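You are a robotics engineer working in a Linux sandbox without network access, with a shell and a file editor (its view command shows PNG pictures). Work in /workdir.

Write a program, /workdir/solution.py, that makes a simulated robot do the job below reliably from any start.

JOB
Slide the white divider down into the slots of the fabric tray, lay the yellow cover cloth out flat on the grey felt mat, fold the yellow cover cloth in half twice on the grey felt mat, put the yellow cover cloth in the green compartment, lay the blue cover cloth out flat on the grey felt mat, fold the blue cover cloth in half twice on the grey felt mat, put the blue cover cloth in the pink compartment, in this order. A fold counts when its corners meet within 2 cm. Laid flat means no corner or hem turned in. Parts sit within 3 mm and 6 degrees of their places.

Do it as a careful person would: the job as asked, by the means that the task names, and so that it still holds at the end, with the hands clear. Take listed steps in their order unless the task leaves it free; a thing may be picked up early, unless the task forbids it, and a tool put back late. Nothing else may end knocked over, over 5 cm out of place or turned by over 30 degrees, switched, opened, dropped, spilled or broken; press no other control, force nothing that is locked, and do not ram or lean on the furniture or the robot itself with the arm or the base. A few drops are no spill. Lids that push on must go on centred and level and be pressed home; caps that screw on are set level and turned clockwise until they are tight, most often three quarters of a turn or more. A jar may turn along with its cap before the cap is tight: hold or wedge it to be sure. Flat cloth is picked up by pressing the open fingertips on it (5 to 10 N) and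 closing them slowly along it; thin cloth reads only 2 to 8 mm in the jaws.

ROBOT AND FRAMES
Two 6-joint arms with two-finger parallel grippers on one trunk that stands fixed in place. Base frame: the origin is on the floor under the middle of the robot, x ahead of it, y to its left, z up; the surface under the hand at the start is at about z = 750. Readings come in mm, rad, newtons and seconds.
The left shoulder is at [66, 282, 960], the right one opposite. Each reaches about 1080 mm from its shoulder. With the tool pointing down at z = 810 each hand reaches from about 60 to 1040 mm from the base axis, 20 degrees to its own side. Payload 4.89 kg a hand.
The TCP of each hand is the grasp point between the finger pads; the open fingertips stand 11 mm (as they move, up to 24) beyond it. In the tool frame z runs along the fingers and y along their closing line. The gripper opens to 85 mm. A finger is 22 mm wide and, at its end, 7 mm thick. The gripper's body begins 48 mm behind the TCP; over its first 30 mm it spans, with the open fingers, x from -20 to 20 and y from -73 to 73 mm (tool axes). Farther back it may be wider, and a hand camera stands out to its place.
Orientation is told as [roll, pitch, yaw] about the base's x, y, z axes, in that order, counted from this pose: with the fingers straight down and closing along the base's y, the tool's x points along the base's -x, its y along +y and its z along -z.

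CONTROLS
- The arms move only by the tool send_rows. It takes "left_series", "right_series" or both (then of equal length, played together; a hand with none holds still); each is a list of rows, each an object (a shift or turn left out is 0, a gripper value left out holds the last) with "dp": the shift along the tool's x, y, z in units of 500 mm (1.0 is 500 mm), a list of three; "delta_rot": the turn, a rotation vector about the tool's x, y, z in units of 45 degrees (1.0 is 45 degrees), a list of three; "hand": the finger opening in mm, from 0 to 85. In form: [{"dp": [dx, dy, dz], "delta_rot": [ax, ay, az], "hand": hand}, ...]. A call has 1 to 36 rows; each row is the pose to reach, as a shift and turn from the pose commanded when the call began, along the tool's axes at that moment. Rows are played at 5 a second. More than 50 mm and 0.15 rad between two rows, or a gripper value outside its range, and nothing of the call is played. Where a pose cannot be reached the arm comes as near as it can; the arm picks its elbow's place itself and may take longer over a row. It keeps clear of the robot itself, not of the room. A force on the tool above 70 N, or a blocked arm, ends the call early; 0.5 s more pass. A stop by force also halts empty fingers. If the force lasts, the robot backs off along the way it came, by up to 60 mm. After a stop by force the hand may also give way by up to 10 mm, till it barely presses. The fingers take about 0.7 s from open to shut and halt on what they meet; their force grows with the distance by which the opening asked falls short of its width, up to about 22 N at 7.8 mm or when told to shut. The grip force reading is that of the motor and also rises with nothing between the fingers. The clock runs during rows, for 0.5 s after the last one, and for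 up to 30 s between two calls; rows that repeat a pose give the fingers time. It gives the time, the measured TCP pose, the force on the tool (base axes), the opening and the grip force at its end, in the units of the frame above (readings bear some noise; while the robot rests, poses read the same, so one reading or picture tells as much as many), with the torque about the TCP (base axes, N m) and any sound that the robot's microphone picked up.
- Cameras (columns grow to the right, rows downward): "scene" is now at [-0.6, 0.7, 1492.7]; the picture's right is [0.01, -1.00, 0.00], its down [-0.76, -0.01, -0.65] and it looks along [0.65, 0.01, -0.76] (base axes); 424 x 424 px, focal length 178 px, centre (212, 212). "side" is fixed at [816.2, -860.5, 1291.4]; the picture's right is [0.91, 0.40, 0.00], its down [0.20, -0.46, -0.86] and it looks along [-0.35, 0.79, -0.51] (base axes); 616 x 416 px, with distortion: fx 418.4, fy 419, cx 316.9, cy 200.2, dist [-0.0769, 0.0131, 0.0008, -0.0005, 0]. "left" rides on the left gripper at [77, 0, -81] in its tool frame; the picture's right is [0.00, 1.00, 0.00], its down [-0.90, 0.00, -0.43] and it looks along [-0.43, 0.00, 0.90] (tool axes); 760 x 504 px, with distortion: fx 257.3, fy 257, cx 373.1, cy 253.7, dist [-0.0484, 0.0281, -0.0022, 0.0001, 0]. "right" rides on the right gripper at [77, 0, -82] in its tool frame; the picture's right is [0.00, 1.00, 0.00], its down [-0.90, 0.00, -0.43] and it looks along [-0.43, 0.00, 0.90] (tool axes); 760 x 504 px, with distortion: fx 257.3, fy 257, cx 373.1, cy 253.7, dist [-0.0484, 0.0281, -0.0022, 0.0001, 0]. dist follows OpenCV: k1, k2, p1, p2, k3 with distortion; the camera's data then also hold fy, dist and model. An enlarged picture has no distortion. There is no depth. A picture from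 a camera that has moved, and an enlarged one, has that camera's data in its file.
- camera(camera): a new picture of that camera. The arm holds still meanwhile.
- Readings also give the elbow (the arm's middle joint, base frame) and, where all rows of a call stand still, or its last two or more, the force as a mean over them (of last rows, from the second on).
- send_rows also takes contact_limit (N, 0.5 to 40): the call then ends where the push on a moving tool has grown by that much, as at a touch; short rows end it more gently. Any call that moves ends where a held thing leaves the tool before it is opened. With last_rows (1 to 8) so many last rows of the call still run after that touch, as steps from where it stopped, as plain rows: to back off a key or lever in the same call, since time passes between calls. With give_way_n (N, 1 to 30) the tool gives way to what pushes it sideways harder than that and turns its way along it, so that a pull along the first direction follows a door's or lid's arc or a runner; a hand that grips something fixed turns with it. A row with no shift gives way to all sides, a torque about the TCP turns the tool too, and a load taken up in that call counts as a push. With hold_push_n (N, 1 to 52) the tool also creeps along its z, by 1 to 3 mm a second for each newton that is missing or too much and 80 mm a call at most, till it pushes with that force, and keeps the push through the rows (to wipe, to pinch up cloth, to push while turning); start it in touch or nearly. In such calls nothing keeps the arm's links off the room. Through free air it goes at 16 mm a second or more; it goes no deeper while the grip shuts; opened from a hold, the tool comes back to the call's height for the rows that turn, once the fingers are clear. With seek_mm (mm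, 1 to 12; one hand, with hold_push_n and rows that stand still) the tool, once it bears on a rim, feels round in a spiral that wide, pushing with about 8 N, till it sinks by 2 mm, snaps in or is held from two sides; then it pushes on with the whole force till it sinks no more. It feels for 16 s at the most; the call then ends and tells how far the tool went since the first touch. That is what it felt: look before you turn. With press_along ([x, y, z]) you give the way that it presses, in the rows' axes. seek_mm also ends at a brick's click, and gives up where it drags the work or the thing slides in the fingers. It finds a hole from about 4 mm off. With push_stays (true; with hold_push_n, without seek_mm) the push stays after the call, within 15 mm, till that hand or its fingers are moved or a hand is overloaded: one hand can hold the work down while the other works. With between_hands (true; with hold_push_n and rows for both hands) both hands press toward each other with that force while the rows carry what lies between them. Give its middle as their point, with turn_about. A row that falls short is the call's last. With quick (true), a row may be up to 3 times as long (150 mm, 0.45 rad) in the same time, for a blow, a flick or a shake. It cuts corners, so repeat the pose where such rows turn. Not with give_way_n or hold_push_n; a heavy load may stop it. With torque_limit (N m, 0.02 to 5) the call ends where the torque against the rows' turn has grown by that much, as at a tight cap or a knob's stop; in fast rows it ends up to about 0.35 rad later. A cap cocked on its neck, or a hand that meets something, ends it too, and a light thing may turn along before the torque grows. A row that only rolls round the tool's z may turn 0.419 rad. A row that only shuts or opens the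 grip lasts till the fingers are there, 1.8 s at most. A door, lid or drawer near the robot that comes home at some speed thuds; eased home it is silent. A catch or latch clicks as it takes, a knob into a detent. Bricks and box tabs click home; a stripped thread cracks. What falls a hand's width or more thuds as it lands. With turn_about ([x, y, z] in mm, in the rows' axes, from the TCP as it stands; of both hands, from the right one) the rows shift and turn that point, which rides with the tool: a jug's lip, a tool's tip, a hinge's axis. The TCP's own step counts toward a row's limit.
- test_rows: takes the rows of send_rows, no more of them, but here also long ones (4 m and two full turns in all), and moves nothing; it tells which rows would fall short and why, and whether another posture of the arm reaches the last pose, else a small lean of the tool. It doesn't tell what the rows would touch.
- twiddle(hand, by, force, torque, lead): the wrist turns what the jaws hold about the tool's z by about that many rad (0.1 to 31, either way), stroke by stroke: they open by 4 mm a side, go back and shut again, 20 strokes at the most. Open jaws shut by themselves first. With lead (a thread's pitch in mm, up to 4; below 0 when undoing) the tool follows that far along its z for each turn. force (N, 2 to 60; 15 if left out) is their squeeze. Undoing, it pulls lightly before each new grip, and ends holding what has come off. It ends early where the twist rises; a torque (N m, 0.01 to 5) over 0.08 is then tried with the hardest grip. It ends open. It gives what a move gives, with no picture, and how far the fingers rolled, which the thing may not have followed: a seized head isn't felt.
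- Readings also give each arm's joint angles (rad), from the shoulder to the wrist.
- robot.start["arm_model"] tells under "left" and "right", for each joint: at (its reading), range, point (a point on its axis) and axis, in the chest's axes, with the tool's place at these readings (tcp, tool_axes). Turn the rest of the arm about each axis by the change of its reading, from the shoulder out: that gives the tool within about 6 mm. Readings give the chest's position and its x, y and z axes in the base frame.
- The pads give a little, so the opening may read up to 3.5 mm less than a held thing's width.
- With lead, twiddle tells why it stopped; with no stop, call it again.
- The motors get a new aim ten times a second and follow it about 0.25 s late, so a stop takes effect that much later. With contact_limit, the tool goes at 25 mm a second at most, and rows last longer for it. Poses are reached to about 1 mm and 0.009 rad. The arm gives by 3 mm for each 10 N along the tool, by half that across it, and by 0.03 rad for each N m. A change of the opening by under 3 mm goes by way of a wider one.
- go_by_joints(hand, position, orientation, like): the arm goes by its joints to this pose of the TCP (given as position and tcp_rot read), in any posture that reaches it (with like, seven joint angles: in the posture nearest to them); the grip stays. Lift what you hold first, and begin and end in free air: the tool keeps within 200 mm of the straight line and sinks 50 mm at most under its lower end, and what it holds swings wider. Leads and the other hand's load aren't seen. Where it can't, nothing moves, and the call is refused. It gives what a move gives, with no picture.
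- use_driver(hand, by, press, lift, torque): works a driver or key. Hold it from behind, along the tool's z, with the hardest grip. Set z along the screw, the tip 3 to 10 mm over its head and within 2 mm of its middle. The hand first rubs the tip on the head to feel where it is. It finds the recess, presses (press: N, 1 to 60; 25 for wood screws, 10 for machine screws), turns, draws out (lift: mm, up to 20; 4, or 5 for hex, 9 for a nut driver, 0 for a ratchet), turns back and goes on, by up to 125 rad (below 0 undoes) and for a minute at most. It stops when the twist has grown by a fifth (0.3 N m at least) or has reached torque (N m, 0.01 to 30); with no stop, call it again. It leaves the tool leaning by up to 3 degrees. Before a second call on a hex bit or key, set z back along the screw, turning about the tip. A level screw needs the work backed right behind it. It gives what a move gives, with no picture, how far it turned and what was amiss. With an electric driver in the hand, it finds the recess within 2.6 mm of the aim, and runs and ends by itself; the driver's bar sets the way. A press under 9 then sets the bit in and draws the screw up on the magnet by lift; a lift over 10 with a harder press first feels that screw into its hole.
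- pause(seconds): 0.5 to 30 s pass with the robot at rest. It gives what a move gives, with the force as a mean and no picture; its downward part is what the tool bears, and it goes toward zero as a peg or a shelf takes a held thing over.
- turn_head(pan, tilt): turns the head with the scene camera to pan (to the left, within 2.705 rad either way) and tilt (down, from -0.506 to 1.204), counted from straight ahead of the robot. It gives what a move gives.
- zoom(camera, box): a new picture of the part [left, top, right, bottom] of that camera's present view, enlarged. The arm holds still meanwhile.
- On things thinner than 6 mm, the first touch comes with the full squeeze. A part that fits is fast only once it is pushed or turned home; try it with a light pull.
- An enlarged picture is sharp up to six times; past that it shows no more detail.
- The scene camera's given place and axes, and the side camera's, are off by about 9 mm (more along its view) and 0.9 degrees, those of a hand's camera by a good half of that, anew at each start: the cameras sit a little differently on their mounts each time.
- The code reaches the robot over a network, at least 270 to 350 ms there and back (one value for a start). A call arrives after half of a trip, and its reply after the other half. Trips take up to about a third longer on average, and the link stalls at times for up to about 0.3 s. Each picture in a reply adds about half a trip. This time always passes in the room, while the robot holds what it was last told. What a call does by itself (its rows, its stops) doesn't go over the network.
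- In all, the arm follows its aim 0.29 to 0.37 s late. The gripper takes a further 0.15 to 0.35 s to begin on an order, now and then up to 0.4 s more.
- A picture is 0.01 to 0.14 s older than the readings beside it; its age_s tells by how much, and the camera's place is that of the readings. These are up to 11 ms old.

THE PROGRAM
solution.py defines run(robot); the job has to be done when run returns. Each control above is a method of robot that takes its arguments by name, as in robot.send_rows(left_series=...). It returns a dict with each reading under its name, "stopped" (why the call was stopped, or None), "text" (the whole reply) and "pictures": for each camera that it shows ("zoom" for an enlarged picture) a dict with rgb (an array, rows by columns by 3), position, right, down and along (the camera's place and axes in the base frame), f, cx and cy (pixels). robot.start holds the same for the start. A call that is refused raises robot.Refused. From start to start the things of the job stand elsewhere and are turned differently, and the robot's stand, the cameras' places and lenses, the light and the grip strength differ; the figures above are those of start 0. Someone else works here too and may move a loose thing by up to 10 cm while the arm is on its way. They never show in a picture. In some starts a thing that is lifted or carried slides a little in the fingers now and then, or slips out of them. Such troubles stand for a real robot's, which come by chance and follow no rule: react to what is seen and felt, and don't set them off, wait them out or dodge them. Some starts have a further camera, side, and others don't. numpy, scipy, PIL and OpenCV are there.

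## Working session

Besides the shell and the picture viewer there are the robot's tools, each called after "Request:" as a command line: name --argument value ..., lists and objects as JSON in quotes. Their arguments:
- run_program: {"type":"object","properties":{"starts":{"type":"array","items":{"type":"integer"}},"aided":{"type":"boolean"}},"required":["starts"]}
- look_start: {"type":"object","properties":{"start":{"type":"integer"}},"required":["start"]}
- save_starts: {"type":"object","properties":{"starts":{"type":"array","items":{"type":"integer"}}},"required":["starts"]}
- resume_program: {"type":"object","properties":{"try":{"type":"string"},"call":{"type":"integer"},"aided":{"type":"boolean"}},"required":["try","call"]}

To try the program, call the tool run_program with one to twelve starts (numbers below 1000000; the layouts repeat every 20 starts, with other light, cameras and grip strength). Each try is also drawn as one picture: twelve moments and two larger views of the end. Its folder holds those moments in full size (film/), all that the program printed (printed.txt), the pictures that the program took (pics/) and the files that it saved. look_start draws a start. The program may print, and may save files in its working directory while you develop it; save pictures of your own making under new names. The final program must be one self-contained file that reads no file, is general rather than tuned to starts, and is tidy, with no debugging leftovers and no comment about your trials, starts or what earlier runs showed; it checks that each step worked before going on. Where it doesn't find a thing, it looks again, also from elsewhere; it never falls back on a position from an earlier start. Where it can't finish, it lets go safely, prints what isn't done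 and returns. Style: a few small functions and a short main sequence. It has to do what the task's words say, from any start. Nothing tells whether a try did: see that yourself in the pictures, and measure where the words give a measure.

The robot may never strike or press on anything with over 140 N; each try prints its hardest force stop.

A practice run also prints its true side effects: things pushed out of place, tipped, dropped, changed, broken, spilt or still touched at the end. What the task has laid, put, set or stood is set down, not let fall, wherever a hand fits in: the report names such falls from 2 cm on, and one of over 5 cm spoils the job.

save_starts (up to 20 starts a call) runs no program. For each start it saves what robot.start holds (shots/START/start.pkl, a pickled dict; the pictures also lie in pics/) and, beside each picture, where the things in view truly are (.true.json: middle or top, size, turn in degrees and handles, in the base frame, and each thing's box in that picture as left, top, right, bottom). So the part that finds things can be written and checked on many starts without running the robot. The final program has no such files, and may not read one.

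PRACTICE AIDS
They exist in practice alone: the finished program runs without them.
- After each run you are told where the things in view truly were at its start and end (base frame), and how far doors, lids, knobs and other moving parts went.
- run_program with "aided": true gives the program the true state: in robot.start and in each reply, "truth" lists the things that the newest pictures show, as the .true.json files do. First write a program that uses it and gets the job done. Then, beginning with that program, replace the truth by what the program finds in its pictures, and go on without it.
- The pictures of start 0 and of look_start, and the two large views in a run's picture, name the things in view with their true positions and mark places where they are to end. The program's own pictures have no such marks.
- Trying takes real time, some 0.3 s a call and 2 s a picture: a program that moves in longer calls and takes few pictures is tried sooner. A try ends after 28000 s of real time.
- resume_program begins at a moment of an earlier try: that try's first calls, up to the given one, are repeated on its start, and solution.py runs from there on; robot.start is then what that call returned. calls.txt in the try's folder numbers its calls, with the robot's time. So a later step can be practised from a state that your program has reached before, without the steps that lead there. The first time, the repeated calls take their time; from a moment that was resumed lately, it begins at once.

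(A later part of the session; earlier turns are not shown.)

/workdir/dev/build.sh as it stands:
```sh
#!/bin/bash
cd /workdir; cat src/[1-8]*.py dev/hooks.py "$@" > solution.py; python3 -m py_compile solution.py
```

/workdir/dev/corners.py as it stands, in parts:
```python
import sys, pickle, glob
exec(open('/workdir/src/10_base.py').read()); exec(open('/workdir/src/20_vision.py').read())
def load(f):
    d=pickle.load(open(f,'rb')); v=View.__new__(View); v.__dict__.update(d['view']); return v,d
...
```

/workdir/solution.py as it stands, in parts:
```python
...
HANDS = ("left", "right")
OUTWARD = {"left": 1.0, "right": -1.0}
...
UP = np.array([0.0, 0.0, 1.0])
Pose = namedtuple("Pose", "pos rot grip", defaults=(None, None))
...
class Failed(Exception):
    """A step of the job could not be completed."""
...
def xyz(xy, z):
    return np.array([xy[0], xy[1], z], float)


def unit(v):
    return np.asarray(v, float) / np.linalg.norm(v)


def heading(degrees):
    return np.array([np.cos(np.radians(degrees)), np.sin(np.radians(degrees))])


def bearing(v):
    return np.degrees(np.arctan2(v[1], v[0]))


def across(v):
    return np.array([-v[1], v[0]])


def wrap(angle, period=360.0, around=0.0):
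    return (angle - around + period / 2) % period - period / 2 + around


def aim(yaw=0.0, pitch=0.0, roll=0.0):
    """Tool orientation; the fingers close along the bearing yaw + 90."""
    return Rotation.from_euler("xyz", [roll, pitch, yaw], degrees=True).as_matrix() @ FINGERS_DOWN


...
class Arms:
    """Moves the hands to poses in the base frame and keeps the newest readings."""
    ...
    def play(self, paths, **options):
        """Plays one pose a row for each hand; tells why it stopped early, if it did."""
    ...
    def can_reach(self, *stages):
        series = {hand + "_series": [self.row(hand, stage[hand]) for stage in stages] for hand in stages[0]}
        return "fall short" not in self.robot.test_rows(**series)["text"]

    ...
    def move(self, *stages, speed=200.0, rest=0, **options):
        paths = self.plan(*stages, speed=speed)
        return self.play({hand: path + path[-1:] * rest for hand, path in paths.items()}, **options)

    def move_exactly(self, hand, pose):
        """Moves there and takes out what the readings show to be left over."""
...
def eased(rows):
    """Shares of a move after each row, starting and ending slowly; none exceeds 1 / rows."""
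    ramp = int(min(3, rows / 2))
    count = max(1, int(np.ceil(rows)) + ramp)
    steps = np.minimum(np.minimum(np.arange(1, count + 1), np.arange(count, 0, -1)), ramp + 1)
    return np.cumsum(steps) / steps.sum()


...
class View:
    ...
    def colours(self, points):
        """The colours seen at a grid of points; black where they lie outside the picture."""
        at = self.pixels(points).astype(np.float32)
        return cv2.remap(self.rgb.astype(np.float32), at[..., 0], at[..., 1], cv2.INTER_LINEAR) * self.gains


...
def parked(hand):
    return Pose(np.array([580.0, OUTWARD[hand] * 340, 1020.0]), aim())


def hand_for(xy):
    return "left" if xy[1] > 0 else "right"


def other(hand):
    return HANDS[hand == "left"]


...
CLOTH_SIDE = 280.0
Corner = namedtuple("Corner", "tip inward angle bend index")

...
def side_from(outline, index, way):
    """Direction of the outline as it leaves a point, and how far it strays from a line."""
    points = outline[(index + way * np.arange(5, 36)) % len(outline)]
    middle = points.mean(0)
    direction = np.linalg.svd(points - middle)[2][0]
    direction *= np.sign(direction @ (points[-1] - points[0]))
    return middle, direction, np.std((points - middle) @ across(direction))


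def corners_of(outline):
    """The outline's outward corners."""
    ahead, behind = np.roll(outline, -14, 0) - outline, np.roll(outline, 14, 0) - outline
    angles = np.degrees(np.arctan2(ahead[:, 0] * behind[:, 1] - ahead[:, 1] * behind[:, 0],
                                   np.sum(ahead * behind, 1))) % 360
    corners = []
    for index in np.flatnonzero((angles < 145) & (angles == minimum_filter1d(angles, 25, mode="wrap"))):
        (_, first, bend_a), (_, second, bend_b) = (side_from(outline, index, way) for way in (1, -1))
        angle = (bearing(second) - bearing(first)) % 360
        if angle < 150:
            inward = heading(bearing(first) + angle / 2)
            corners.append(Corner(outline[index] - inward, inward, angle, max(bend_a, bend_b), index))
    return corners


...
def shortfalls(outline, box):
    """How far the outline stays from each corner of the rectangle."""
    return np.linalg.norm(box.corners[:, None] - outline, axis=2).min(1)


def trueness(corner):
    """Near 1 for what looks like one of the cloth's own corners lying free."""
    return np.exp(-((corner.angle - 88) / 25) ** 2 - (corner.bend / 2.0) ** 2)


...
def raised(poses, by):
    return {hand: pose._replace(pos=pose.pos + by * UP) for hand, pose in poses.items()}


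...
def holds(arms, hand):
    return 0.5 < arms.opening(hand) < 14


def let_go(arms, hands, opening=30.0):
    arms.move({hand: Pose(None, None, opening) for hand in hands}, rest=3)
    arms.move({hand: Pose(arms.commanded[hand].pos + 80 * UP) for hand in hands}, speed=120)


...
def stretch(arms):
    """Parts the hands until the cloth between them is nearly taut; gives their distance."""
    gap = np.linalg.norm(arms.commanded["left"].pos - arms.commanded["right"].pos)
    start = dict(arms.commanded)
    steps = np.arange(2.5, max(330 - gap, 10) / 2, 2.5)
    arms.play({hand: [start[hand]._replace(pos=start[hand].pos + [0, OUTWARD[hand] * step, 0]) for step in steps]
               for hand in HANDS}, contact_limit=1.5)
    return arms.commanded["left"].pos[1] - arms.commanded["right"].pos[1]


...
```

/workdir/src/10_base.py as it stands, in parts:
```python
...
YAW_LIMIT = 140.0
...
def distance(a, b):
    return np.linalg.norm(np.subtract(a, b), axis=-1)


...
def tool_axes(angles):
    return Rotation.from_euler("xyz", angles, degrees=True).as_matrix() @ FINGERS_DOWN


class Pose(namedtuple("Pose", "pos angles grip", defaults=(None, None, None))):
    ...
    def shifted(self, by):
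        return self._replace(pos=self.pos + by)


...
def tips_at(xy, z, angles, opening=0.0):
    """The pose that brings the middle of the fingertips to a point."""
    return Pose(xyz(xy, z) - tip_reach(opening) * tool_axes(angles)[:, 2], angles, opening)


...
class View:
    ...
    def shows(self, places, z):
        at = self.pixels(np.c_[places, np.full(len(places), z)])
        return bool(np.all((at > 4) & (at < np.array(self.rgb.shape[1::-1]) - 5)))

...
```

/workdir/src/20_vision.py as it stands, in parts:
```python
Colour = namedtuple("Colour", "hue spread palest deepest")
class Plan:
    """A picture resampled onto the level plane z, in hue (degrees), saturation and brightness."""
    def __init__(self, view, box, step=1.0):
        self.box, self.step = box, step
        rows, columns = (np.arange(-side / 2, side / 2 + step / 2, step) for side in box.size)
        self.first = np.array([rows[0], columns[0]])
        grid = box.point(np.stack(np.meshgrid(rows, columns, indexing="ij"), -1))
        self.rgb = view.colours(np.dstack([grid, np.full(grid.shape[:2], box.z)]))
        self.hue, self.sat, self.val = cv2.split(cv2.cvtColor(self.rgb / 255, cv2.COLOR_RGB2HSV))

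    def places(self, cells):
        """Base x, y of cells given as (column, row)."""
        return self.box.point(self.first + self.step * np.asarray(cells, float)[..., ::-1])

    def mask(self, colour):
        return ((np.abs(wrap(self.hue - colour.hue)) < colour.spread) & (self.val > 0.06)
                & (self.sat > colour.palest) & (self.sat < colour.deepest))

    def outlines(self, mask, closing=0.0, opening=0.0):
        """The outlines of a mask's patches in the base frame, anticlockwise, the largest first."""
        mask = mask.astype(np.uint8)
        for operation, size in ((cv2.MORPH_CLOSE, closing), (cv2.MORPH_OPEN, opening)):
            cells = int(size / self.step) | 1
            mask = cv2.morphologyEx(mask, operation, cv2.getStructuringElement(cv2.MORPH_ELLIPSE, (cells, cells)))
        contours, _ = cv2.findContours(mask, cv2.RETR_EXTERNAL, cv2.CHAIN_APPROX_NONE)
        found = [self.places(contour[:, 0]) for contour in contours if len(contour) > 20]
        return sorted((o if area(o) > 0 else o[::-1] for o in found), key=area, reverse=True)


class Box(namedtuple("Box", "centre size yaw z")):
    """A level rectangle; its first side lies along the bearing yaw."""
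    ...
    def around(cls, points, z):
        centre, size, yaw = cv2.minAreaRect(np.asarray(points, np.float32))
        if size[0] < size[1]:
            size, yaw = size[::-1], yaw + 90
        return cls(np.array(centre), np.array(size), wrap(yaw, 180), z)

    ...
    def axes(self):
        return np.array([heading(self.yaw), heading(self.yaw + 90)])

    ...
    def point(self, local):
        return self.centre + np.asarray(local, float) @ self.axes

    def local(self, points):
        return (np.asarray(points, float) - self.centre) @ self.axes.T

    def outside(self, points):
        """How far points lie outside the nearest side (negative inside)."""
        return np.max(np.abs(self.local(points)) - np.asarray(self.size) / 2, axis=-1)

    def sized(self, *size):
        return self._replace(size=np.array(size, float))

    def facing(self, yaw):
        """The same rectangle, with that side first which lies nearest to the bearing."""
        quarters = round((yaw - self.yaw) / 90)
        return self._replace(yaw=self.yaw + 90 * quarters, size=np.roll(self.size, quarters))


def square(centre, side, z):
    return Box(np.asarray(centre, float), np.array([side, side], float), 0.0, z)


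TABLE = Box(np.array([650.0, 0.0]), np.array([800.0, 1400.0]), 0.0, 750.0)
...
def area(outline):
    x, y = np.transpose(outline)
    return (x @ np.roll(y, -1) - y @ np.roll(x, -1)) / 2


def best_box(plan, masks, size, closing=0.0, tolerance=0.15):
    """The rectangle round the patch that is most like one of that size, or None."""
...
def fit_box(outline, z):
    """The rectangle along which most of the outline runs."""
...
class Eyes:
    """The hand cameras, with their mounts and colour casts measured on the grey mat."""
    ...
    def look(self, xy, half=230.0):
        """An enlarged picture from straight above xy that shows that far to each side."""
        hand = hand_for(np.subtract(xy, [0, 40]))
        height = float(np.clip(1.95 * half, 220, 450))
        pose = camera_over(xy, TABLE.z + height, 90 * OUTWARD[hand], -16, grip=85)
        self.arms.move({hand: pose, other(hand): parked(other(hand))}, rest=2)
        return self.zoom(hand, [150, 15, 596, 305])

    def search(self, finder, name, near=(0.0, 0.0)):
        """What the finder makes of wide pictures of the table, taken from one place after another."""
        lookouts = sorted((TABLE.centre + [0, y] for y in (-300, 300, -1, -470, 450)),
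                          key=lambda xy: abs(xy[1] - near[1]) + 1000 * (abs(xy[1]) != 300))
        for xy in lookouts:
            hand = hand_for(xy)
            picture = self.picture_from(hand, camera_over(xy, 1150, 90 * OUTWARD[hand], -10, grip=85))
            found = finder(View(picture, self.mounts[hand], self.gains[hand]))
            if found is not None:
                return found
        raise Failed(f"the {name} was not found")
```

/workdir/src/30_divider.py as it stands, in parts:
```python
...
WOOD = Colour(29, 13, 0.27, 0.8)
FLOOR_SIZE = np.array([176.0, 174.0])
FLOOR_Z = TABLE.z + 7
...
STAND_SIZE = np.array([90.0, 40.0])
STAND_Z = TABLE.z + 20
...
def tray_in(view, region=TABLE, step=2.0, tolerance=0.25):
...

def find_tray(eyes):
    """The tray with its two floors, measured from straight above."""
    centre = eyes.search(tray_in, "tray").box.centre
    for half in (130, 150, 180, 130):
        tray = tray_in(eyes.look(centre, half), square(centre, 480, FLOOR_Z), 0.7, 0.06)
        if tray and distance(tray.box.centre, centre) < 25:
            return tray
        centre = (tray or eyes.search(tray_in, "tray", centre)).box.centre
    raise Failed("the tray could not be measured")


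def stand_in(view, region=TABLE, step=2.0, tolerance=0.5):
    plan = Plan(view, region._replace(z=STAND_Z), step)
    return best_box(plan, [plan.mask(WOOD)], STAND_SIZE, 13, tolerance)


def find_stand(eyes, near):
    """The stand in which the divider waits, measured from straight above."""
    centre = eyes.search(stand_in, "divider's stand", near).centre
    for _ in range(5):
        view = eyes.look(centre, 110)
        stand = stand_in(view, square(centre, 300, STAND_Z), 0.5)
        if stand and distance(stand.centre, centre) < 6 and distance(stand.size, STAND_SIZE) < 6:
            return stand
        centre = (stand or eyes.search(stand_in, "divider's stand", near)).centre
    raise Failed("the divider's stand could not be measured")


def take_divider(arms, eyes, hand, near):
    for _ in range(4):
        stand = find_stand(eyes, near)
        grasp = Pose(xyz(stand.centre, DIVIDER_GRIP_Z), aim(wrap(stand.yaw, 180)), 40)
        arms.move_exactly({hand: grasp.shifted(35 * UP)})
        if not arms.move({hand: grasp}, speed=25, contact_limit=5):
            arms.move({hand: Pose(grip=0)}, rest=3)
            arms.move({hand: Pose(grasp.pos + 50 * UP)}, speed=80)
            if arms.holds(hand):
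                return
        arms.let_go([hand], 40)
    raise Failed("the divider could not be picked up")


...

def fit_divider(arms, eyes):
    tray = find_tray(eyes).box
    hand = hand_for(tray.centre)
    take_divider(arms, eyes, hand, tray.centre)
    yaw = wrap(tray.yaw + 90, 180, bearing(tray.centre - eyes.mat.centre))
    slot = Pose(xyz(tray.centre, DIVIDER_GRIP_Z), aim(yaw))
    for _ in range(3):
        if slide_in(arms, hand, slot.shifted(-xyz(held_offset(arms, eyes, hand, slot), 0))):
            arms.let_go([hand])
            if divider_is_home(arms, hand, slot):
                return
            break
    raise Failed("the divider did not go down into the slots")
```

View /workdir/dev/m.png

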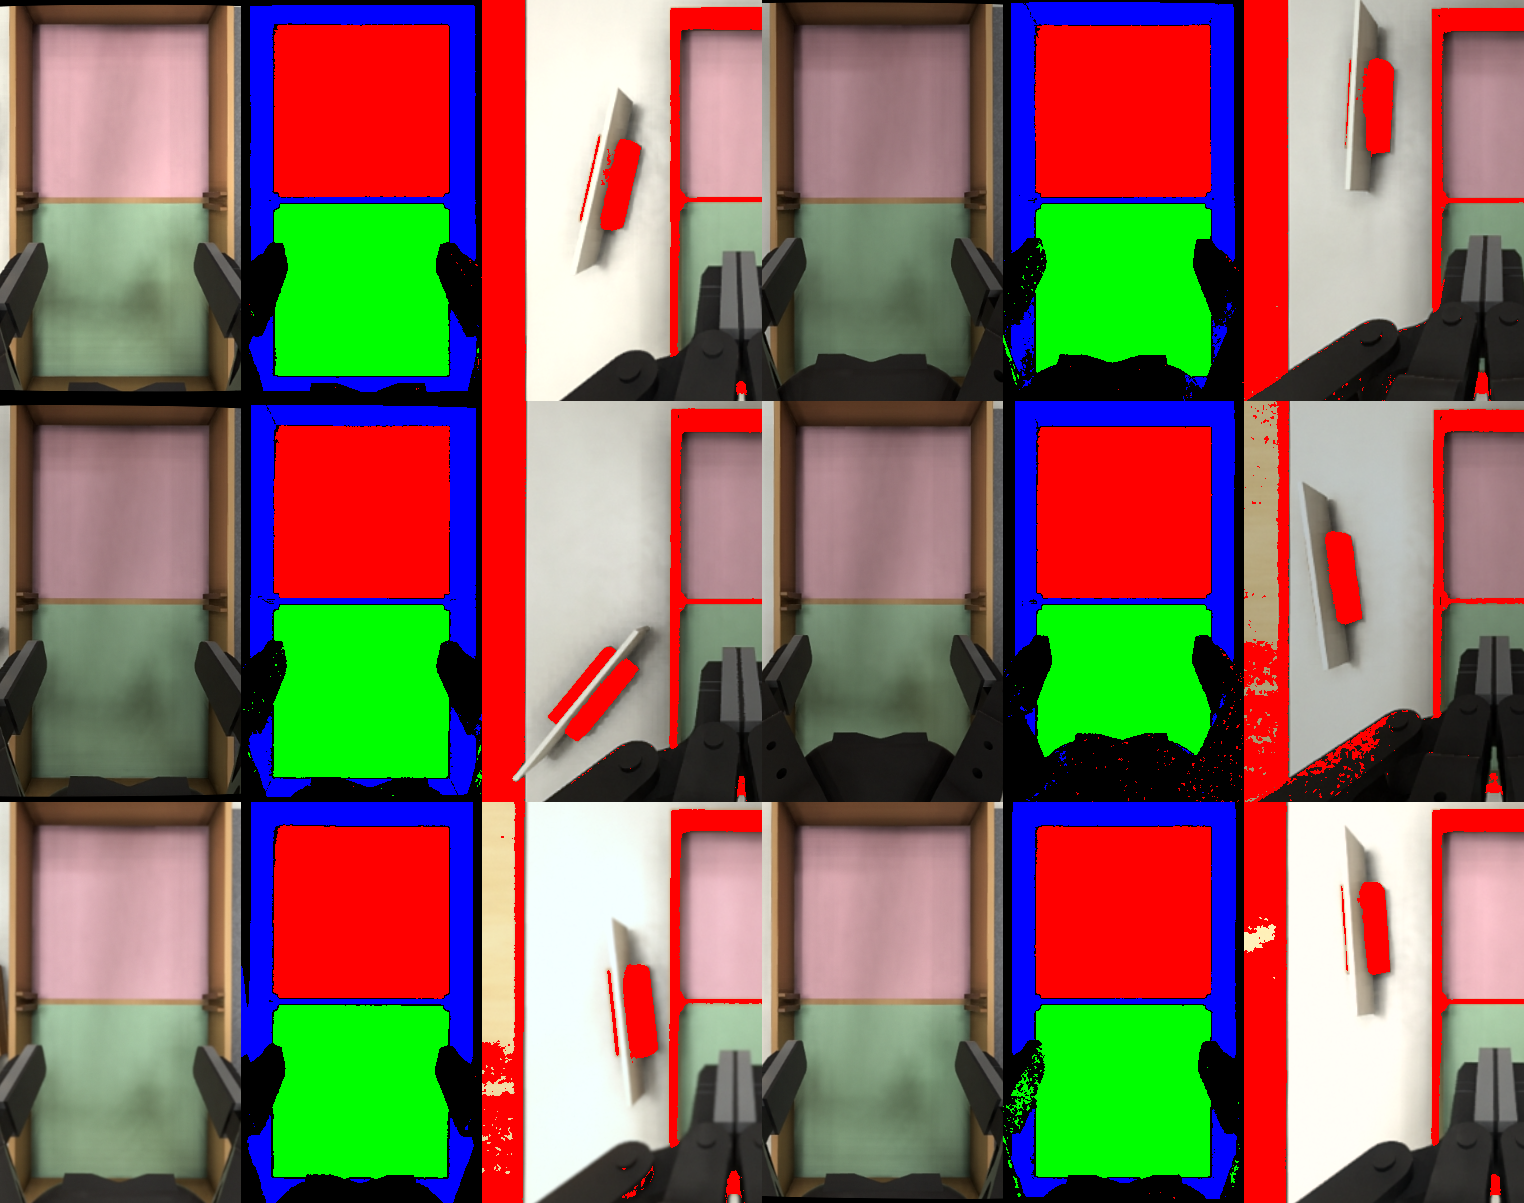

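```bash
cd /workdir && python3 - <<'EOF'
s=open('/workdir/src/30_divider.py').read()
s=s.replace("FLOOR_SIZE = np.array([176.0, 174.0])","FLOOR_SIZE = np.array([174.0, 171.0])")
a=s.index("def stand_in("); b=s.index("def take_divider(")
s=s[:a]+'''def stand_in(view, tray, region=TABLE, step=2.0):
    plan = Plan(view, region._replace(z=STAND_Z), step)
    wood = plan.mask(WOOD) & (plan.val > 0.18) & (tray.outside(plan.grid) > 8)
    return best_box(plan, [wood], STAND_SIZE - [0, 8], 13, tolerance=0.4)


def find_stand(eyes, tray):
    """The stand in which the divider waits, measured from straight above."""
    stand = None
    for _ in range(5):
        centre = (stand or eyes.search(lambda view: stand_in(view, tray), "divider's stand", tray.centre)).centre
        stand = stand_in(eyes.look(centre, 110), tray, square(centre, 300, STAND_Z), 0.5)
        if stand and distance(stand.centre, centre) < 16 and distance(stand.size, STAND_SIZE) < 4:
            return stand
    raise Failed("the divider's stand could not be measured")


'''+s[b:]
a=s.index("def find_tray("); b=s.index("def stand_in(")
s=s[:a]+'''def find_tray(eyes):
    """The tray with its two floors, measured from straight above."""
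    tray = None
    for half in (140, 140, 170, 200):
        centre = (tray or eyes.search(tray_in, "tray")).box.centre
        tray = tray_in(eyes.look(centre, half), square(centre, 480, FLOOR_Z), 0.7, 0.05)
        if tray and distance(tray.box.centre, centre) < 25:
            return tray
    raise Failed("the tray could not be measured")


'''+s[b:]
s=s.replace("def take_divider(arms, eyes, hand, near):","def take_divider(arms, eyes, hand, tray):").replace("find_stand(eyes, near)","find_stand(eyes, tray)")
s=s.replace('''def fit_divider(arms, eyes):
    tray = find_tray(eyes).box
    hand = hand_for(tray.centre)
    take_divider(arms, eyes, hand, tray.centre)''','''def fit_divider(arms, eyes, tray):
    hand = hand_for(tray.centre)
    take_divider(arms, eyes, hand, tray)''')
open('/workdir/src/30_divider.py','w').write(s)
s=open('/workdir/src/20_vision.py').read()
s=s.replace('''        grid = box.point(np.stack(np.meshgrid(rows, columns, indexing="ij"), -1))
        self.rgb = view.colours(np.dstack([grid, np.full(grid.shape[:2], box.z)]))''','''        self.grid = box.point(np.stack(np.meshgrid(rows, columns, indexing="ij"), -1))
        self.rgb = view.colours(np.dstack([self.grid, np.full(self.grid.shape[:2], box.z)]))''')
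s=s.replace('''        self.box, self.step = box, step
        rows, columns = (np.arange(-side / 2, side / 2 + step / 2, step) for side in box.size)
        self.first = np.array([rows[0], columns[0]])
''','''        self.box, self.step = box, step
        rows, columns = (np.arange(-side / 2, side / 2 + step / 2, step) for side in box.size)
''')
a=s.index("    def places(self, cells):"); b=s.index("    def mask(")
s=s[:a]+s[b:]
s=s.replace("found = [self.places(contour[:, 0]) for contour in contours if len(contour) > 20]","found = [self.grid[contour[:, 0, 1], contour[:, 0, 0]] for contour in contours if len(contour) > 20]")
a=s.index("        lookouts = sorted("); b=s.index("            hand = hand_for(xy)\n            picture = self.picture_from")
s=s[:a]+'''        side = OUTWARD[hand_for(near)]
        for y in (300, -300, 0, 450, -450):
            xy = TABLE.centre + [0, side * y]
'''+s[b:]
open('/workdir/src/20_vision.py','w').write(s)
EOF
cat > src/40_cloth.py <<'EOF'


# ---------------------------------------------------------------- seeing a cloth

CLOTH_COLOURS = {"yellow": Colour(48, 12, 0.42, 1.01), "blue": Colour(217, 25, 0.26, 1.01)}
CLOTH_SIDE = 277.0
Corner = namedtuple("Corner", "tip inward angle bend index")


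def cloth_in(view, colour, region, step=1.0):
    """The outline of the largest patch of that colour and of a cloth's size, a point each millimetre."""
    plan = Plan(view, region, step)
    found = [ring for ring in plan.outlines(plan.mask(CLOTH_COLOURS[colour]), closing=9, opening=3)
             if 5000 < area(ring) and Box.around(ring, 0).size[0] < 1.6 * CLOTH_SIDE]
    if not found:
        return None
    ring = gaussian_filter1d(found[0], 1.0, axis=0, mode="wrap")
    ring = np.vstack([ring, ring[:1]])
    run = np.r_[0, np.cumsum(distance(ring[1:], ring[:-1]))]
    return np.transpose([np.interp(np.arange(0, run[-1]), run, ring[:, k]) for k in (0, 1)])


def find_cloth(eyes, colour, near=None, z=None):
    """The cloth's whole outline, seen from straight above."""
    z = z or eyes.mat.z + 2
    for _ in range(4):
        if near is None:
            near = eyes.search(lambda view: cloth_in(view, colour, TABLE.sized(560, 1080), 3.0),
                               f"{colour} cloth", eyes.mat.centre + [0, 100]).mean(0)
        view = eyes.look(near)
        outline = cloth_in(view, colour, square(near, 640, z))
        if outline is not None and view.shows(outline, z):
            return outline
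        near = None if outline is None else Box.around(outline, z).centre
    raise Failed(f"the {colour} cloth could not be seen whole")


def side_from(outline, index, way):
    """Direction of the outline as it leaves a point, and how far it strays from a line."""
    points = outline[(index + way * np.arange(5, 36)) % len(outline)]
    centred = points - points.mean(0)
    direction = np.linalg.svd(centred)[2][0]
    direction *= np.sign(direction @ (points[-1] - points[0]))
    return direction, np.std(centred @ across(direction))


def corners_of(outline):
    """The outline's outward corners."""
    ahead, behind = np.roll(outline, -14, 0) - outline, np.roll(outline, 14, 0) - outline
    angles = (bearing(behind.T) - bearing(ahead.T)) % 360
    corners = []
    for index in np.flatnonzero((angles < 145) & (angles == minimum_filter1d(angles, 25, mode="wrap"))):
        (first, bend_a), (second, bend_b) = (side_from(outline, index, way) for way in (1, -1))
        angle = (bearing(second) - bearing(first)) % 360
        if angle < 150:
            inward = heading(bearing(first) + angle / 2)
            corners.append(Corner(outline[index] - inward, inward, angle, max(bend_a, bend_b), index))
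    return corners


def trueness(corner):
    """Near 1 for what looks like one of the cloth's own corners lying free."""
    width = 22 if corner.angle > 88 else 60
    return np.exp(-((corner.angle - 88) / width) ** 2 - (corner.bend / 3.0) ** 2)


def shortfalls(outline, box):
    """How far the outline stays from each corner of the rectangle."""
    return distance(box.corners[:, None], outline).min(1)


def lies_flat(outline, mat):
    """Whether the outline is the cloth's full square, wholly on the mat."""
    box = fit_box(outline, mat.z)
    return (box.size.min() > CLOTH_SIDE - 8 and box.size.max() < CLOTH_SIDE + 10
            and area(outline) > 0.96 * CLOTH_SIDE ** 2 and shortfalls(outline, box).max() < 10
            and box.outside(outline).min() > -11 and mat.outside(outline).max() < 0)


# ---------------------------------------------------------------- pinching

CORNER_PINCH = (16.0, 60.0)
TOP_LAYER_PINCH = (42.0, 36.0)
THICK_GRIP = 3.6
HAND_PARTS = np.array([[0, 0, 52], [0, 45, 28], [0, -45, 28], [88, 0, 32], [-45, 0, 25]], float)


def level_of(xy, mat):
    return mat.z + 2 if mat.outside(xy) < 0 else TABLE.z + 1


def footprint(pose):
    """The corners of the patch that the open fingertips cover."""
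    return Box(pose.pos[:2], np.array([22, pose.grip + 14]), pose.angles[2], 0).corners


def hands_clear(poses):
    """Whether two upright hands in these poses, with their cameras, keep apart."""
    left, right = (pose.pos[:2] + HAND_PARTS[:, :2] @ tool_axes(pose.angles)[:2, :2].T for pose in poses.values())
    return (distance(left[:, None], right) - HAND_PARTS[:, 2:] - HAND_PARTS[:, 2]).min() > 10


def corner_pose(corner, mat, near_yaw=0.0, pinch_size=CORNER_PINCH):
    """Open fingers to both sides of the corner, set deeper if the mat's edge would lie between them."""
    depth, opening = pinch_size
    angles = aim(wrap(bearing(corner.inward), 180, near_yaw))
    poses = [tips_at(xy, level_of(xy, mat) + 2, angles, width)
             for deeper, width in ((0, opening), (6, 0.75 * opening), (14, 0.7 * opening), (22, 0.7 * opening))
             for xy in [corner.tip + (depth + deeper) * corner.inward]]
    return next((pose for pose in poses if abs(np.sign(mat.outside(footprint(pose))).sum()) == 4), poses[0])


def pinch(arms, poses, slide=0 * UP, lift=45.0):
    """Presses the fingertips on the cloth, shuts them and lifts a little; tells if every hand holds."""
    if arms.move(raised(poses, 80)) or arms.move_exactly(raised(poses, 25)) or arms.move(poses, speed=100):
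        return False
    rows = {hand: [pose] * 3 + [pose.shifted(share * slide) for share in (0.3, 0.65, 1, 1) if any(slide)]
            + [pose.shifted(slide)._replace(grip=grip) for grip in (*np.arange(pose.grip - 10, 19, -10), 0, 0)]
            for hand, pose in poses.items()}
    arms.play(rows, hold_push_n=7.5)
    arms.move({hand: pose.shifted(slide + lift * UP)._replace(grip=0) for hand, pose in poses.items()},
              speed=100, rest=2)
    return all(arms.holds(hand) for hand in poses)


def put_back(arms, poses):
    """Undoes a pinch that did not take as it should."""
    holding = {hand: Pose(pose.pos + 12 * UP) for hand, pose in poses.items() if arms.holds(hand)}
    if holding:
        arms.move(holding, speed=100)
    arms.let_go(poses)


# ---------------------------------------------------------------- laying a cloth flat

RELEASE_HEIGHT = 25.0


def draw_out(arms, mat, hand, turn=0.0):
    """Lets the cloth hang from one hand and trails it across the mat; gives the place where it was let go."""
    way = unit([1.0, -OUTWARD[hand]])
    now = arms.commanded[hand]
    angles = aim(np.clip(now.angles[2] + turn, -YAW_LIMIT, YAW_LIMIT))
    end = tips_at(mat.centre + 170 * way, mat.z + RELEASE_HEIGHT, angles)
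    top = end.shifted(xyz(-385 * way, 365))
    arms.move({hand: Pose(xyz(now.pos + 0.2 * (top.pos - now.pos), max(now.pos[2], mat.z + 220)))},
              {hand: top, other(hand): parked(other(hand))}, rest=4)
    arms.move({hand: end}, speed=120, rest=1)
    arms.let_go([hand])
    return end.pos[:2]


def draw(arms, mat, tray, corners, pinch_size):
    """Draws the cloth out by the first corner within reach; gives the places of doubtful grips."""
    for corner in corners:
        for hand in (hand_for(corner.tip), other(hand_for(corner.tip))):
            turn = wrap(-45 * OUTWARD[hand] - bearing(-corner.inward))
            start = {hand: corner_pose(corner, mat, np.clip(-turn / 2, -45, 45), pinch_size)}
            if tray.outside(footprint(start[hand])).min() > 12 and arms.can_reach(raised(start, 100), start):
                arms.move({other(hand): parked(other(hand))})
                if not pinch(arms, start):
                    put_back(arms, start)
                    return [corner.tip]
                doubtful = arms.opening(hand) > THICK_GRIP or pinch_size != CORNER_PINCH
                return [draw_out(arms, mat, hand, turn)][:doubtful]
    raise Failed("no corner of the cloth is within reach")


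def abreast(mat, x, gap, height, angles):
    return {hand: tips_at((x, mat.centre[1] + OUTWARD[hand] * gap / 2), mat.z + height, angles[hand]) for hand in HANDS}


def swing(starts, ends, steps=4):
    """Stages on which the hands rise and circle each other at a steady distance."""
    (middle, line), (goal, _) = (((poses["left"].pos + poses["right"].pos) / 2, poses["left"].pos - poses["right"].pos)
                                 for poses in (starts, ends))
    turn, gap = wrap(90 - bearing(line)), np.linalg.norm(line[:2]) - 8
    return [{hand: Pose(xyz(middle[:2] + t * (goal - middle)[:2]
                            + OUTWARD[hand] * gap / 2 * heading(bearing(line) + t * turn),
                            middle[2] + np.sqrt(t) * (goal - middle)[2]), starts[hand].angles + aim(t * turn), 0)
             for hand in HANDS} for t in np.linspace(0, 1, steps + 1)[1:]]


def plan_spread(arms, mat, tray, pair, middle):
    """How both hands can take a pair of corners: their poses, the way up, the way to trail; or None."""
    pair = sorted(pair, key=lambda corner: -corner.tip[1])
    for left, right in (pair, pair[::-1]):
        line = left.tip - right.tip
        turn, way = wrap(90 - bearing(line)), np.sign(across(line) @ (middle - left.tip))
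        starts = {"left": corner_pose(left, mat, -turn / 2), "right": corner_pose(right, mat, -turn / 2)}
        tops = abreast(mat, mat.centre[0] - 180 * way, 0, 296, {hand: aim() for hand in HANDS})
        rise = swing(starts, tops, 2 if abs(turn) < 25 else 4)
        if (abs(turn) < 100 and hands_clear(starts)
                and min(tray.outside(footprint(pose)).min() for pose in starts.values()) > 12
                and arms.can_reach(raised(starts, 80), starts, *rise)):
            return starts, rise, way
    return None


def stretch(arms):
    """Parts the hands until the cloth between them is nearly taut; gives their distance."""
    start = dict(arms.commanded)
    steps = np.arange(2.5, max(340 - distance(start["left"].pos, start["right"].pos), 10) / 2, 2.5)
    arms.play({hand: [start[hand].shifted([0, OUTWARD[hand] * step, 0]) for step in steps] for hand in HANDS},
              contact_limit=1.5)
    return distance(arms.commanded["left"].pos, arms.commanded["right"].pos)


def spread(arms, mat, starts, rise, way):
    """Lifts the cloth by two corners, pulls it taut and trails it onto the mat; gives doubtful places."""
    if not pinch(arms, starts):
        put_back(arms, starts)
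        return [pose.pos[:2] for pose in starts.values()]
    thick = [hand for hand in HANDS if arms.opening(hand) > THICK_GRIP]
    arms.move(*rise, rest=3)
    gap = stretch(arms)
    holding = [hand for hand in HANDS if arms.holds(hand)]
    if len(holding) < 2:
        return [draw_out(arms, mat, hand) for hand in holding]
    ends = abreast(mat, mat.centre[0] + way * (CLOTH_SIDE / 2 - 10), gap - 8, RELEASE_HEIGHT,
                   {hand: pose.angles for hand, pose in rise[-1].items()})
    arms.move(ends, speed=110, rest=1)
    arms.let_go(HANDS)
    return [ends[hand].pos[:2] for hand in (thick if 235 < gap < 295 else HANDS)]


def pair_merit(outline, a, b):
    """How much two corners look like the ends of one of the cloth's edges."""
    span = distance(a.tip, b.tip)
    along = min((a.index - b.index) % len(outline), (b.index - a.index) % len(outline))
    if not 170 < span < 1.1 * CLOTH_SIDE:
        return -np.inf
    return (min(span / CLOTH_SIDE, 1) + 0.5 * np.exp(-((along - CLOTH_SIDE) / 30) ** 2)
            + 0.2 * abs(a.tip[1] - b.tip[1]) / span)


def lay_flat(arms, eyes, tray, colour, near=None):
    """Works on the cloth until it is seen to lie flat on the mat; gives its outline."""
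    mat, chance = eyes.mat, np.random.default_rng(0)
    doubts, areas = [], []
    for _ in range(30):
        outline = find_cloth(eyes, colour, near)
        if lies_flat(outline, mat):
            return outline
        areas.append(area(outline) / CLOTH_SIDE ** 2)
        corners = corners_of(outline)
        worth = {corner.index: trueness(corner) + 0.1 * chance.random()
                 - 0.7 * any(distance(corner.tip, place) < 50 for place in doubts) for corner in corners}
        pairs = sorted(((pair_merit(outline, a, b) + worth[a.index] + worth[b.index], (a, b))
                        for a, b in itertools.combinations(corners, 2)), key=lambda entry: -entry[0])
        stuck = len(areas) >= (4 if max(areas) < 0.8 else 7)
        on_mat = mat.outside(outline.mean(0)) < 0
        plans = (plan_spread(arms, mat, tray, pair, outline.mean(0)) for merit, pair in pairs if merit > 1.7)
        plan = next(filter(None, plans), None) if on_mat and not stuck else None
        if plan:
            doubts = spread(arms, mat, *plan)
        else:
            pinch_size = TOP_LAYER_PINCH if stuck and chance.random() < 0.4 else CORNER_PINCH
            doubts = draw(arms, mat, tray, sorted(corners, key=lambda corner: -worth[corner.index]), pinch_size)
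            areas = []
        near = mat.centre if on_mat or not doubts or mat.outside(doubts[0]) < 0 else outline.mean(0)
    raise Failed(f"the {colour} cloth could not be laid flat")
EOF
cat > src/50_fold.py <<'EOF'


# ---------------------------------------------------------------- folding and stowing

HALF_SIDE = CLOTH_SIDE / 2
FOLD_OPENING = 40.0
STACK_PINCH = (24.0, 64.0)
TWO_LAYERS = 3.3
EDGE_SLIDE = 0.0
EDGE_LEAN = 6.0


def edge_point(outline, start, way):
    """Where the outline is met on the way out from a point within it."""
    ahead = outline[(outline - start) @ way > 0]
    near_line = ahead[np.abs((ahead - start) @ across(way)) < 25]
    return start + way * np.median((near_line - start) @ way)


def trail(arms, ends, way, hang, extra=55.0):
    """Lets cloth of that length hang, then draws it down onto the mat so that its layers pull straight."""
    def back(run, rise):
        return {hand: pose.shifted(xyz(-run * way, rise)) for hand, pose in ends.items()}
    arms.move({hand: Pose(xyz(arms.commanded[hand].pos, pose.pos[2] + hang)) for hand, pose in ends.items()}, speed=100)
    arms.move(back(extra + 1.35 * hang, hang - 5), speed=120, rest=3)
    arms.move(back(extra, 6), ends, speed=90, rest=1)
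    arms.let_go(ends)


def is_rectangle(outline, size, mat):
    """Whether the outline is a rectangle of about that size on the mat, with no layer far astray."""
    box = fit_box(outline, mat.z)
    excess = np.sort(Box.around(outline, mat.z).size) - np.sort(size)
    return (excess.min() > -12 and excess.max() < 14 and shortfalls(outline, box).max() < 13
            and mat.outside(outline).max() < 0)


def fold_once(arms, eyes, colour, outline):
    """Lifts the cloth by its middle line so that the halves hang together, and lays it down so."""
    mat = eyes.mat
    box = fit_box(outline, mat.z).facing(0)
    starts = {hand: tips_at(edge_point(outline, box.centre, OUTWARD[hand] * box.axes[1])
                            - 13 * OUTWARD[hand] * box.axes[1], mat.z + 4, aim(box.yaw + 90 * OUTWARD[hand]),
                            FOLD_OPENING) for hand in HANDS}
    if not pinch(arms, starts):
        put_back(arms, starts)
        return None
    gap = distance(starts["left"].pos, starts["right"].pos) - 4
    ends = abreast(mat, mat.centre[0] + 100, gap, 12, {hand: aim(90 * OUTWARD[hand]) for hand in HANDS})
    trail(arms, ends, heading(0), HALF_SIDE)
    outline = find_cloth(eyes, colour, mat.centre)
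    return outline if is_rectangle(outline, (CLOTH_SIDE, HALF_SIDE), mat) else None


def fold_again(arms, eyes, colour, outline):
    """Lifts the halved cloth by the middle of its open edge, both layers, and lays it down in quarters."""
    mat, hand = eyes.mat, "right"
    box = fit_box(outline, mat.z).facing(0)
    edge = edge_point(outline, box.centre, -box.axes[0])
    start = {hand: tips_at(edge - (2 + EDGE_SLIDE / 3) * box.axes[0], mat.z + 6, aim(box.yaw, -EDGE_LEAN), FOLD_OPENING)}
    if not pinch(arms, start, xyz(EDGE_SLIDE * box.axes[0], 0), lift=28) or arms.opening(hand) < TWO_LAYERS:
        put_back(arms, start)
        return None
    end = tips_at(mat.centre + [-30, -105], mat.z + 12, aim(0, -EDGE_LEAN))
    trail(arms, {hand: end}, heading(-90), 190)
    outline = find_cloth(eyes, colour, mat.centre)
    return outline if is_rectangle(outline, (HALF_SIDE, HALF_SIDE), mat) else None


def stow(arms, eyes, colour, outline, floor):
    """Takes the folded cloth by its four loose corners and lays it into the compartment along a diagonal."""
    mat, hand = eyes.mat, hand_for(floor.centre)
    box = fit_box(outline, mat.z)
    tip = max(box.corners, key=lambda corner: (corner - box.centre) @ heading(155))
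    inward = unit(box.centre - tip)
    start = {hand: tips_at(tip + STACK_PINCH[0] * inward, mat.z + 9, aim(wrap(bearing(inward), 180)), STACK_PINCH[1])}
    if not pinch(arms, start, lift=30):
        put_back(arms, start)
        return False
    way = heading(wrap(floor.yaw + 45, 90, bearing(-inward)))
    angles = aim(wrap(bearing(way), 180, start[hand].angles[2]))
    hang = np.sqrt(2) * HALF_SIDE - STACK_PINCH[0]

    def over(run, height):
        return tips_at(floor.centre + run * way, FLOOR_Z + height, angles)

    clear = start[hand].shifted(xyz(130 * inward, 250))._replace(grip=0)
    arms.move({hand: clear.shifted(-80 * UP)}, {hand: clear}, {hand: over(-100, 250)}, speed=120, rest=3)
    arms.move({hand: over(-100, hang + 8)}, speed=100, rest=1)
    arms.play({hand: [over(176 * t - 100, 14 + (hang - 6) * (1 - t) * (1 + 0.4 * t)) for t in (*eased(16), 1)]})
    arms.let_go([hand], 24)
    outline = find_cloth(eyes, colour, floor.centre, FLOOR_Z + 10)
    return floor.outside(outline).max() < 12 and area(outline) > 0.7 * HALF_SIDE ** 2


def put_away(arms, eyes, tray, colour, compartment):
    """Flattens, folds and stows one cloth, beginning again wherever a step has not worked."""
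    near = None
    for _ in range(6):
        outline = lay_flat(arms, eyes, tray.box, colour, near)
        near = eyes.mat.centre
        for fold in (fold_once, fold_again):
            outline = None if outline is None else fold(arms, eyes, colour, outline)
        if outline is not None and stow(arms, eyes, colour, outline, tray.floors[compartment]):
            return
    raise Failed(f"the {colour} cloth could not be folded and stowed")
EOF
cat > src/60_main.py <<'EOF'


# ---------------------------------------------------------------- the job

def run(robot):
    arms = Arms(robot)
    eyes = Eyes(arms)
    tray = find_tray(eyes)
    fit_divider(arms, eyes, tray.box)
    put_away(arms, eyes, tray, "yellow", "green")
    put_away(arms, eyes, tray, "blue", "pink")
    arms.move({hand: parked(hand) for hand in HANDS})
EOF
cat > dev/hooks.py <<'EOF'

# ======================= development only =======================
import os, time, pickle, json, functools
_T0 = time.time()
_LOG = open("log.txt", "w", buffering=1)
_S = dict(now=0, n=0, reply=None, view=None, pic=0, step="")


def log(*a):
    print(f"{_S['now']:5.0f} #{_S['n']}", *a, file=_LOG)


def start_no():
    return int(os.getcwd().rsplit("start", 1)[1].split("_")[0])


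def run_no():
    return int(os.path.basename(os.getcwd()).split("_")[0])


def truth(name):
    for t in (_S["reply"] or {}).get("truth") or []:
        if t["name"].startswith(name):
            return t


class Logged:
    """Robot wrapper that logs every stop and refusal."""
    def __init__(self, robot):
        self._r = robot; self.start = robot.start; self.Refused = robot.Refused
    def __getattr__(self, name):
        f = getattr(self._r, name)
        def call(**kw):
            _S["n"] += 1
            r = f(**kw)
            _S["now"] = r.get("time", _S["now"])
            if name in ("zoom", "camera"):
                _S["reply"] = r
            if name != "test_rows":
                extra = [l for l in r["text"].split("\n") if not l.startswith(("time", "left_", "right_", "chest", "head", "left joints", "right joints"))]
                if r.get("stopped") or (extra and name not in ("camera", "zoom")):
                    txt = ' | '.join(extra)
                    if "as much as was asked" not in txt:
                        log(f"!! {txt[:120]} w={r['left_grip_width']},{r['right_grip_width']}")
            return r
        return call


def guarded(fn):
    def run(robot):
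        import traceback
        try:
            fn(Logged(robot))
            log("END")
        except Exception:
            log("EXC", traceback.format_exc())
    return run


def picture(view, region, tag, marks=(), tc=None, size=460):
    plan = Plan(view, region, region.size[0] / size)
    im = np.ascontiguousarray(np.clip(plan.rgb, 0, 255).astype(np.uint8)[:size, :size, ::-1])
    def px(p):
        q = (region.local(p) + region.size / 2) / plan.step
        return int(round(q[1])), int(round(q[0]))
    for c in marks:
        cv2.line(im, px(c.tip), px(c.tip + 16 * c.inward), (255, 255, 0), 1)
        cv2.putText(im, f"{trueness(c):.1f}", px(c.tip - 14 * c.inward + [3, -10]), 0, 0.45, (255, 255, 0), 1)
    for i, p in enumerate([] if tc is None else tc):
        cv2.circle(im, px(p[:2]), 4, (255, 0, 255), 1)
    _S["pic"] += 1
    cv2.putText(im, f"{start_no()}.{_S['pic']} {tag}", (4, 20), 0, 0.7, (0, 0, 255), 2)
    cv2.imwrite(f"v{_S['pic']:02d}.jpg", im, [cv2.IMWRITE_JPEG_QUALITY, 93])


def wrapped(name, after=None, before=None, owner=None):
    fn = getattr(owner, name) if owner else globals()[name]
    @functools.wraps(fn)
    def w(*a, **k):
        if before: before(*a, **k)
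        r = fn(*a, **k)
        if after: after(r, *a, **k)
        return r
    setattr(owner, name, w) if owner else globals().__setitem__(name, w)


def rnd(x, n=0):
    return np.round(x, n).astype(int if n == 0 else float).tolist()


def _seen(o, eyes, colour, near=None, z=None):
    t = truth(colour); tc = None if t is None else np.array(t["own_corners"])
    box = fit_box(o, 0); A = area(o) / CLOTH_SIDE ** 2; step = _S["step"]
    msg = f"SEEN v{_S['pic'] + 1} {colour} after {step} A={A:.2f}"
    if A > 0.8 or step in ("fold1", "fold2", "stow"):
        msg += f" box{rnd(box.size)} around{rnd(Box.around(o, 0).size)} short{rnd(shortfalls(o, box))} dent{box.outside(o).min():.0f}"
    if t:
        D = distance(tc[:, None], tc)
        msg += f" | open {t['lies_open']} top {t['top_z']:.0f}"
        if step == "fold1": msg += f" GAPS {rnd(np.sort(np.diag(np.roll(D, 1, 1)))[:2])}"
        elif step in ("fold2", "stow"): msg += f" SPREAD {D.max():.0f} flat{distance(tc[:, None, :2], tc[:, :2]).max():.0f} {rnd(tc - [*tc[:, :2].mean(0), 750])}"
        elif A > 0.8: msg += f" err{rnd(distance(box.corners[:, None], tc[:, :2]).min(1))} z{rnd(tc[:, 2] - 754)}"
    log(msg)
    small = step in ("fold2", "stow") and A < 0.35
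    region = square(o.mean(0), 240, 756) if small else square(eyes.mat.centre if eyes.mat.outside(o.mean(0)) < 0 else o.mean(0), 460, 756)
    picture(_S["view"], region, f"{step} {A:.2f}", [] if step in ("fold1", "fold2", "stow") else corners_of(o), tc)
    with open(f"v{_S['pic']:02d}.pkl", "wb") as f:
        pickle.dump(dict(o=o, tc=tc, step=step, colour=colour), f)


def _step(tag):
    return lambda *a, **k: _S.update(step=tag)


def _pinched(ok, arms, poses, *a, **k):
    log("PINCH", _S["step"], ok, *[f"{h[0]}{rnd(p.pos[:2])}y{p.angles[2]:.0f}o{p.grip:.0f} w{arms.opening(h)} g{arms.readings[h + '_grasp_force']:.0f}" for h, p in poses.items()])


wrapped("zoom", lambda v, *a, **k: _S.update(view=v), owner=Eyes)
wrapped("find_cloth", _seen)
wrapped("pinch", _pinched)
wrapped("stretch", lambda g, arms: log(f"STRETCH {g:.0f} w", arms.opening("left"), arms.opening("right")))
for _n, _t in (("draw", "draw"), ("spread", "spread"), ("fold_once", "fold1"), ("fold_again", "fold2"), ("stow", "stow")):
    wrapped(_n, before=_step(_t), after=(lambda r, *a, _t=_t, **k: log("RESULT", _t, r is not None and r is not False)) if _t[0] == "f" or _t == "stow" else None)
wrapped("lay_flat", before=_step("start"), after=lambda *a, **k: log("FLAT"))
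wrapped("find_tray", lambda t, eyes: log("TRAY", rnd(t.box.centre, 1), round(t.box.yaw, 2), [rnd(f.size, 1) for f in t.floors.values()], "mat", rnd(eyes.mat.centre, 1), round(eyes.mat.z, 1), "true", (truth("fabric") or {}).get("centre")))
wrapped("find_stand", lambda s, *a: log("STAND", rnd(s.centre, 1), round(s.yaw, 1), rnd(s.size, 1), "true", [(truth("white") or {}).get(k) for k in ("centre", "yaw")]))
wrapped("held_offset", lambda o, arms, *a: log("OFFSET", rnd(o, 1), "w", arms.opening("right")))
wrapped("slide_in", lambda r, arms, hand, slot: log("SLID", r, rnd(arms.pose(hand).pos - slot.pos, 1), arms.readings[hand + "_contact_force"]))
wrapped("divider_is_home", lambda r, *a: log("HOME", r))
EOF
cat > dev/f1.py <<'EOF'

@guarded
def run(robot):
    global EDGE_SLIDE
    k = start_no()
    EDGE_SLIDE = [0, 9][k // 2 % 2]
    arms = Arms(robot)
    eyes = Eyes(arms)
    tray = find_tray(eyes)
    fit_divider(arms, eyes, tray.box)
    colour, comp = [("yellow", "green"), ("blue", "pink")][k % 2]
    def limit(*a, **kw):
        if _S["now"] > 480: raise Failed("dev time limit")
    wrapped("spread", before=limit); wrapped("draw", before=limit)
    put_away(arms, eyes, tray, colour, comp)
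EOF
cat > dev/sheet.py <<'EOF'
import sys, glob, cv2, numpy as np, re
# sheet.py RUN SIZE COLS [starts|all] [step-regex]
import pickle
run, size, cols = sys.argv[1], int(sys.argv[2]), int(sys.argv[3])
dirs = sorted(glob.glob(f"runs/{run}_start*"), key=lambda d: int(re.search(r"start(\d+)", d).group(1)))
if len(sys.argv) > 4 and sys.argv[4] != "all":
    dirs = [f"runs/{run}_start{k}" for k in sys.argv[4].split(",")]
files = []
for d in dirs:
    for f in sorted(glob.glob(d + "/v*.jpg")):
        if len(sys.argv) > 5:
            try: step = pickle.load(open(f[:-3] + "pkl", "rb"))["step"]
            except Exception: step = "snap"
            if not re.fullmatch(sys.argv[5], step): continue
        files.append(f)
ims = [cv2.resize(cv2.imread(f), (size, size), interpolation=cv2.INTER_AREA) for f in files]
ims += [np.zeros((size, size, 3), np.uint8)] * (-len(ims) % cols)
cv2.imwrite("dev/m.png", np.vstack([np.hstack(ims[i:i + cols]) for i in range(0, len(ims), cols)]))
EOF
dev/build.sh dev/f1.py; python3 -m pyflakes solution.py 2>/dev/null | head
```

```text
(no output)
```

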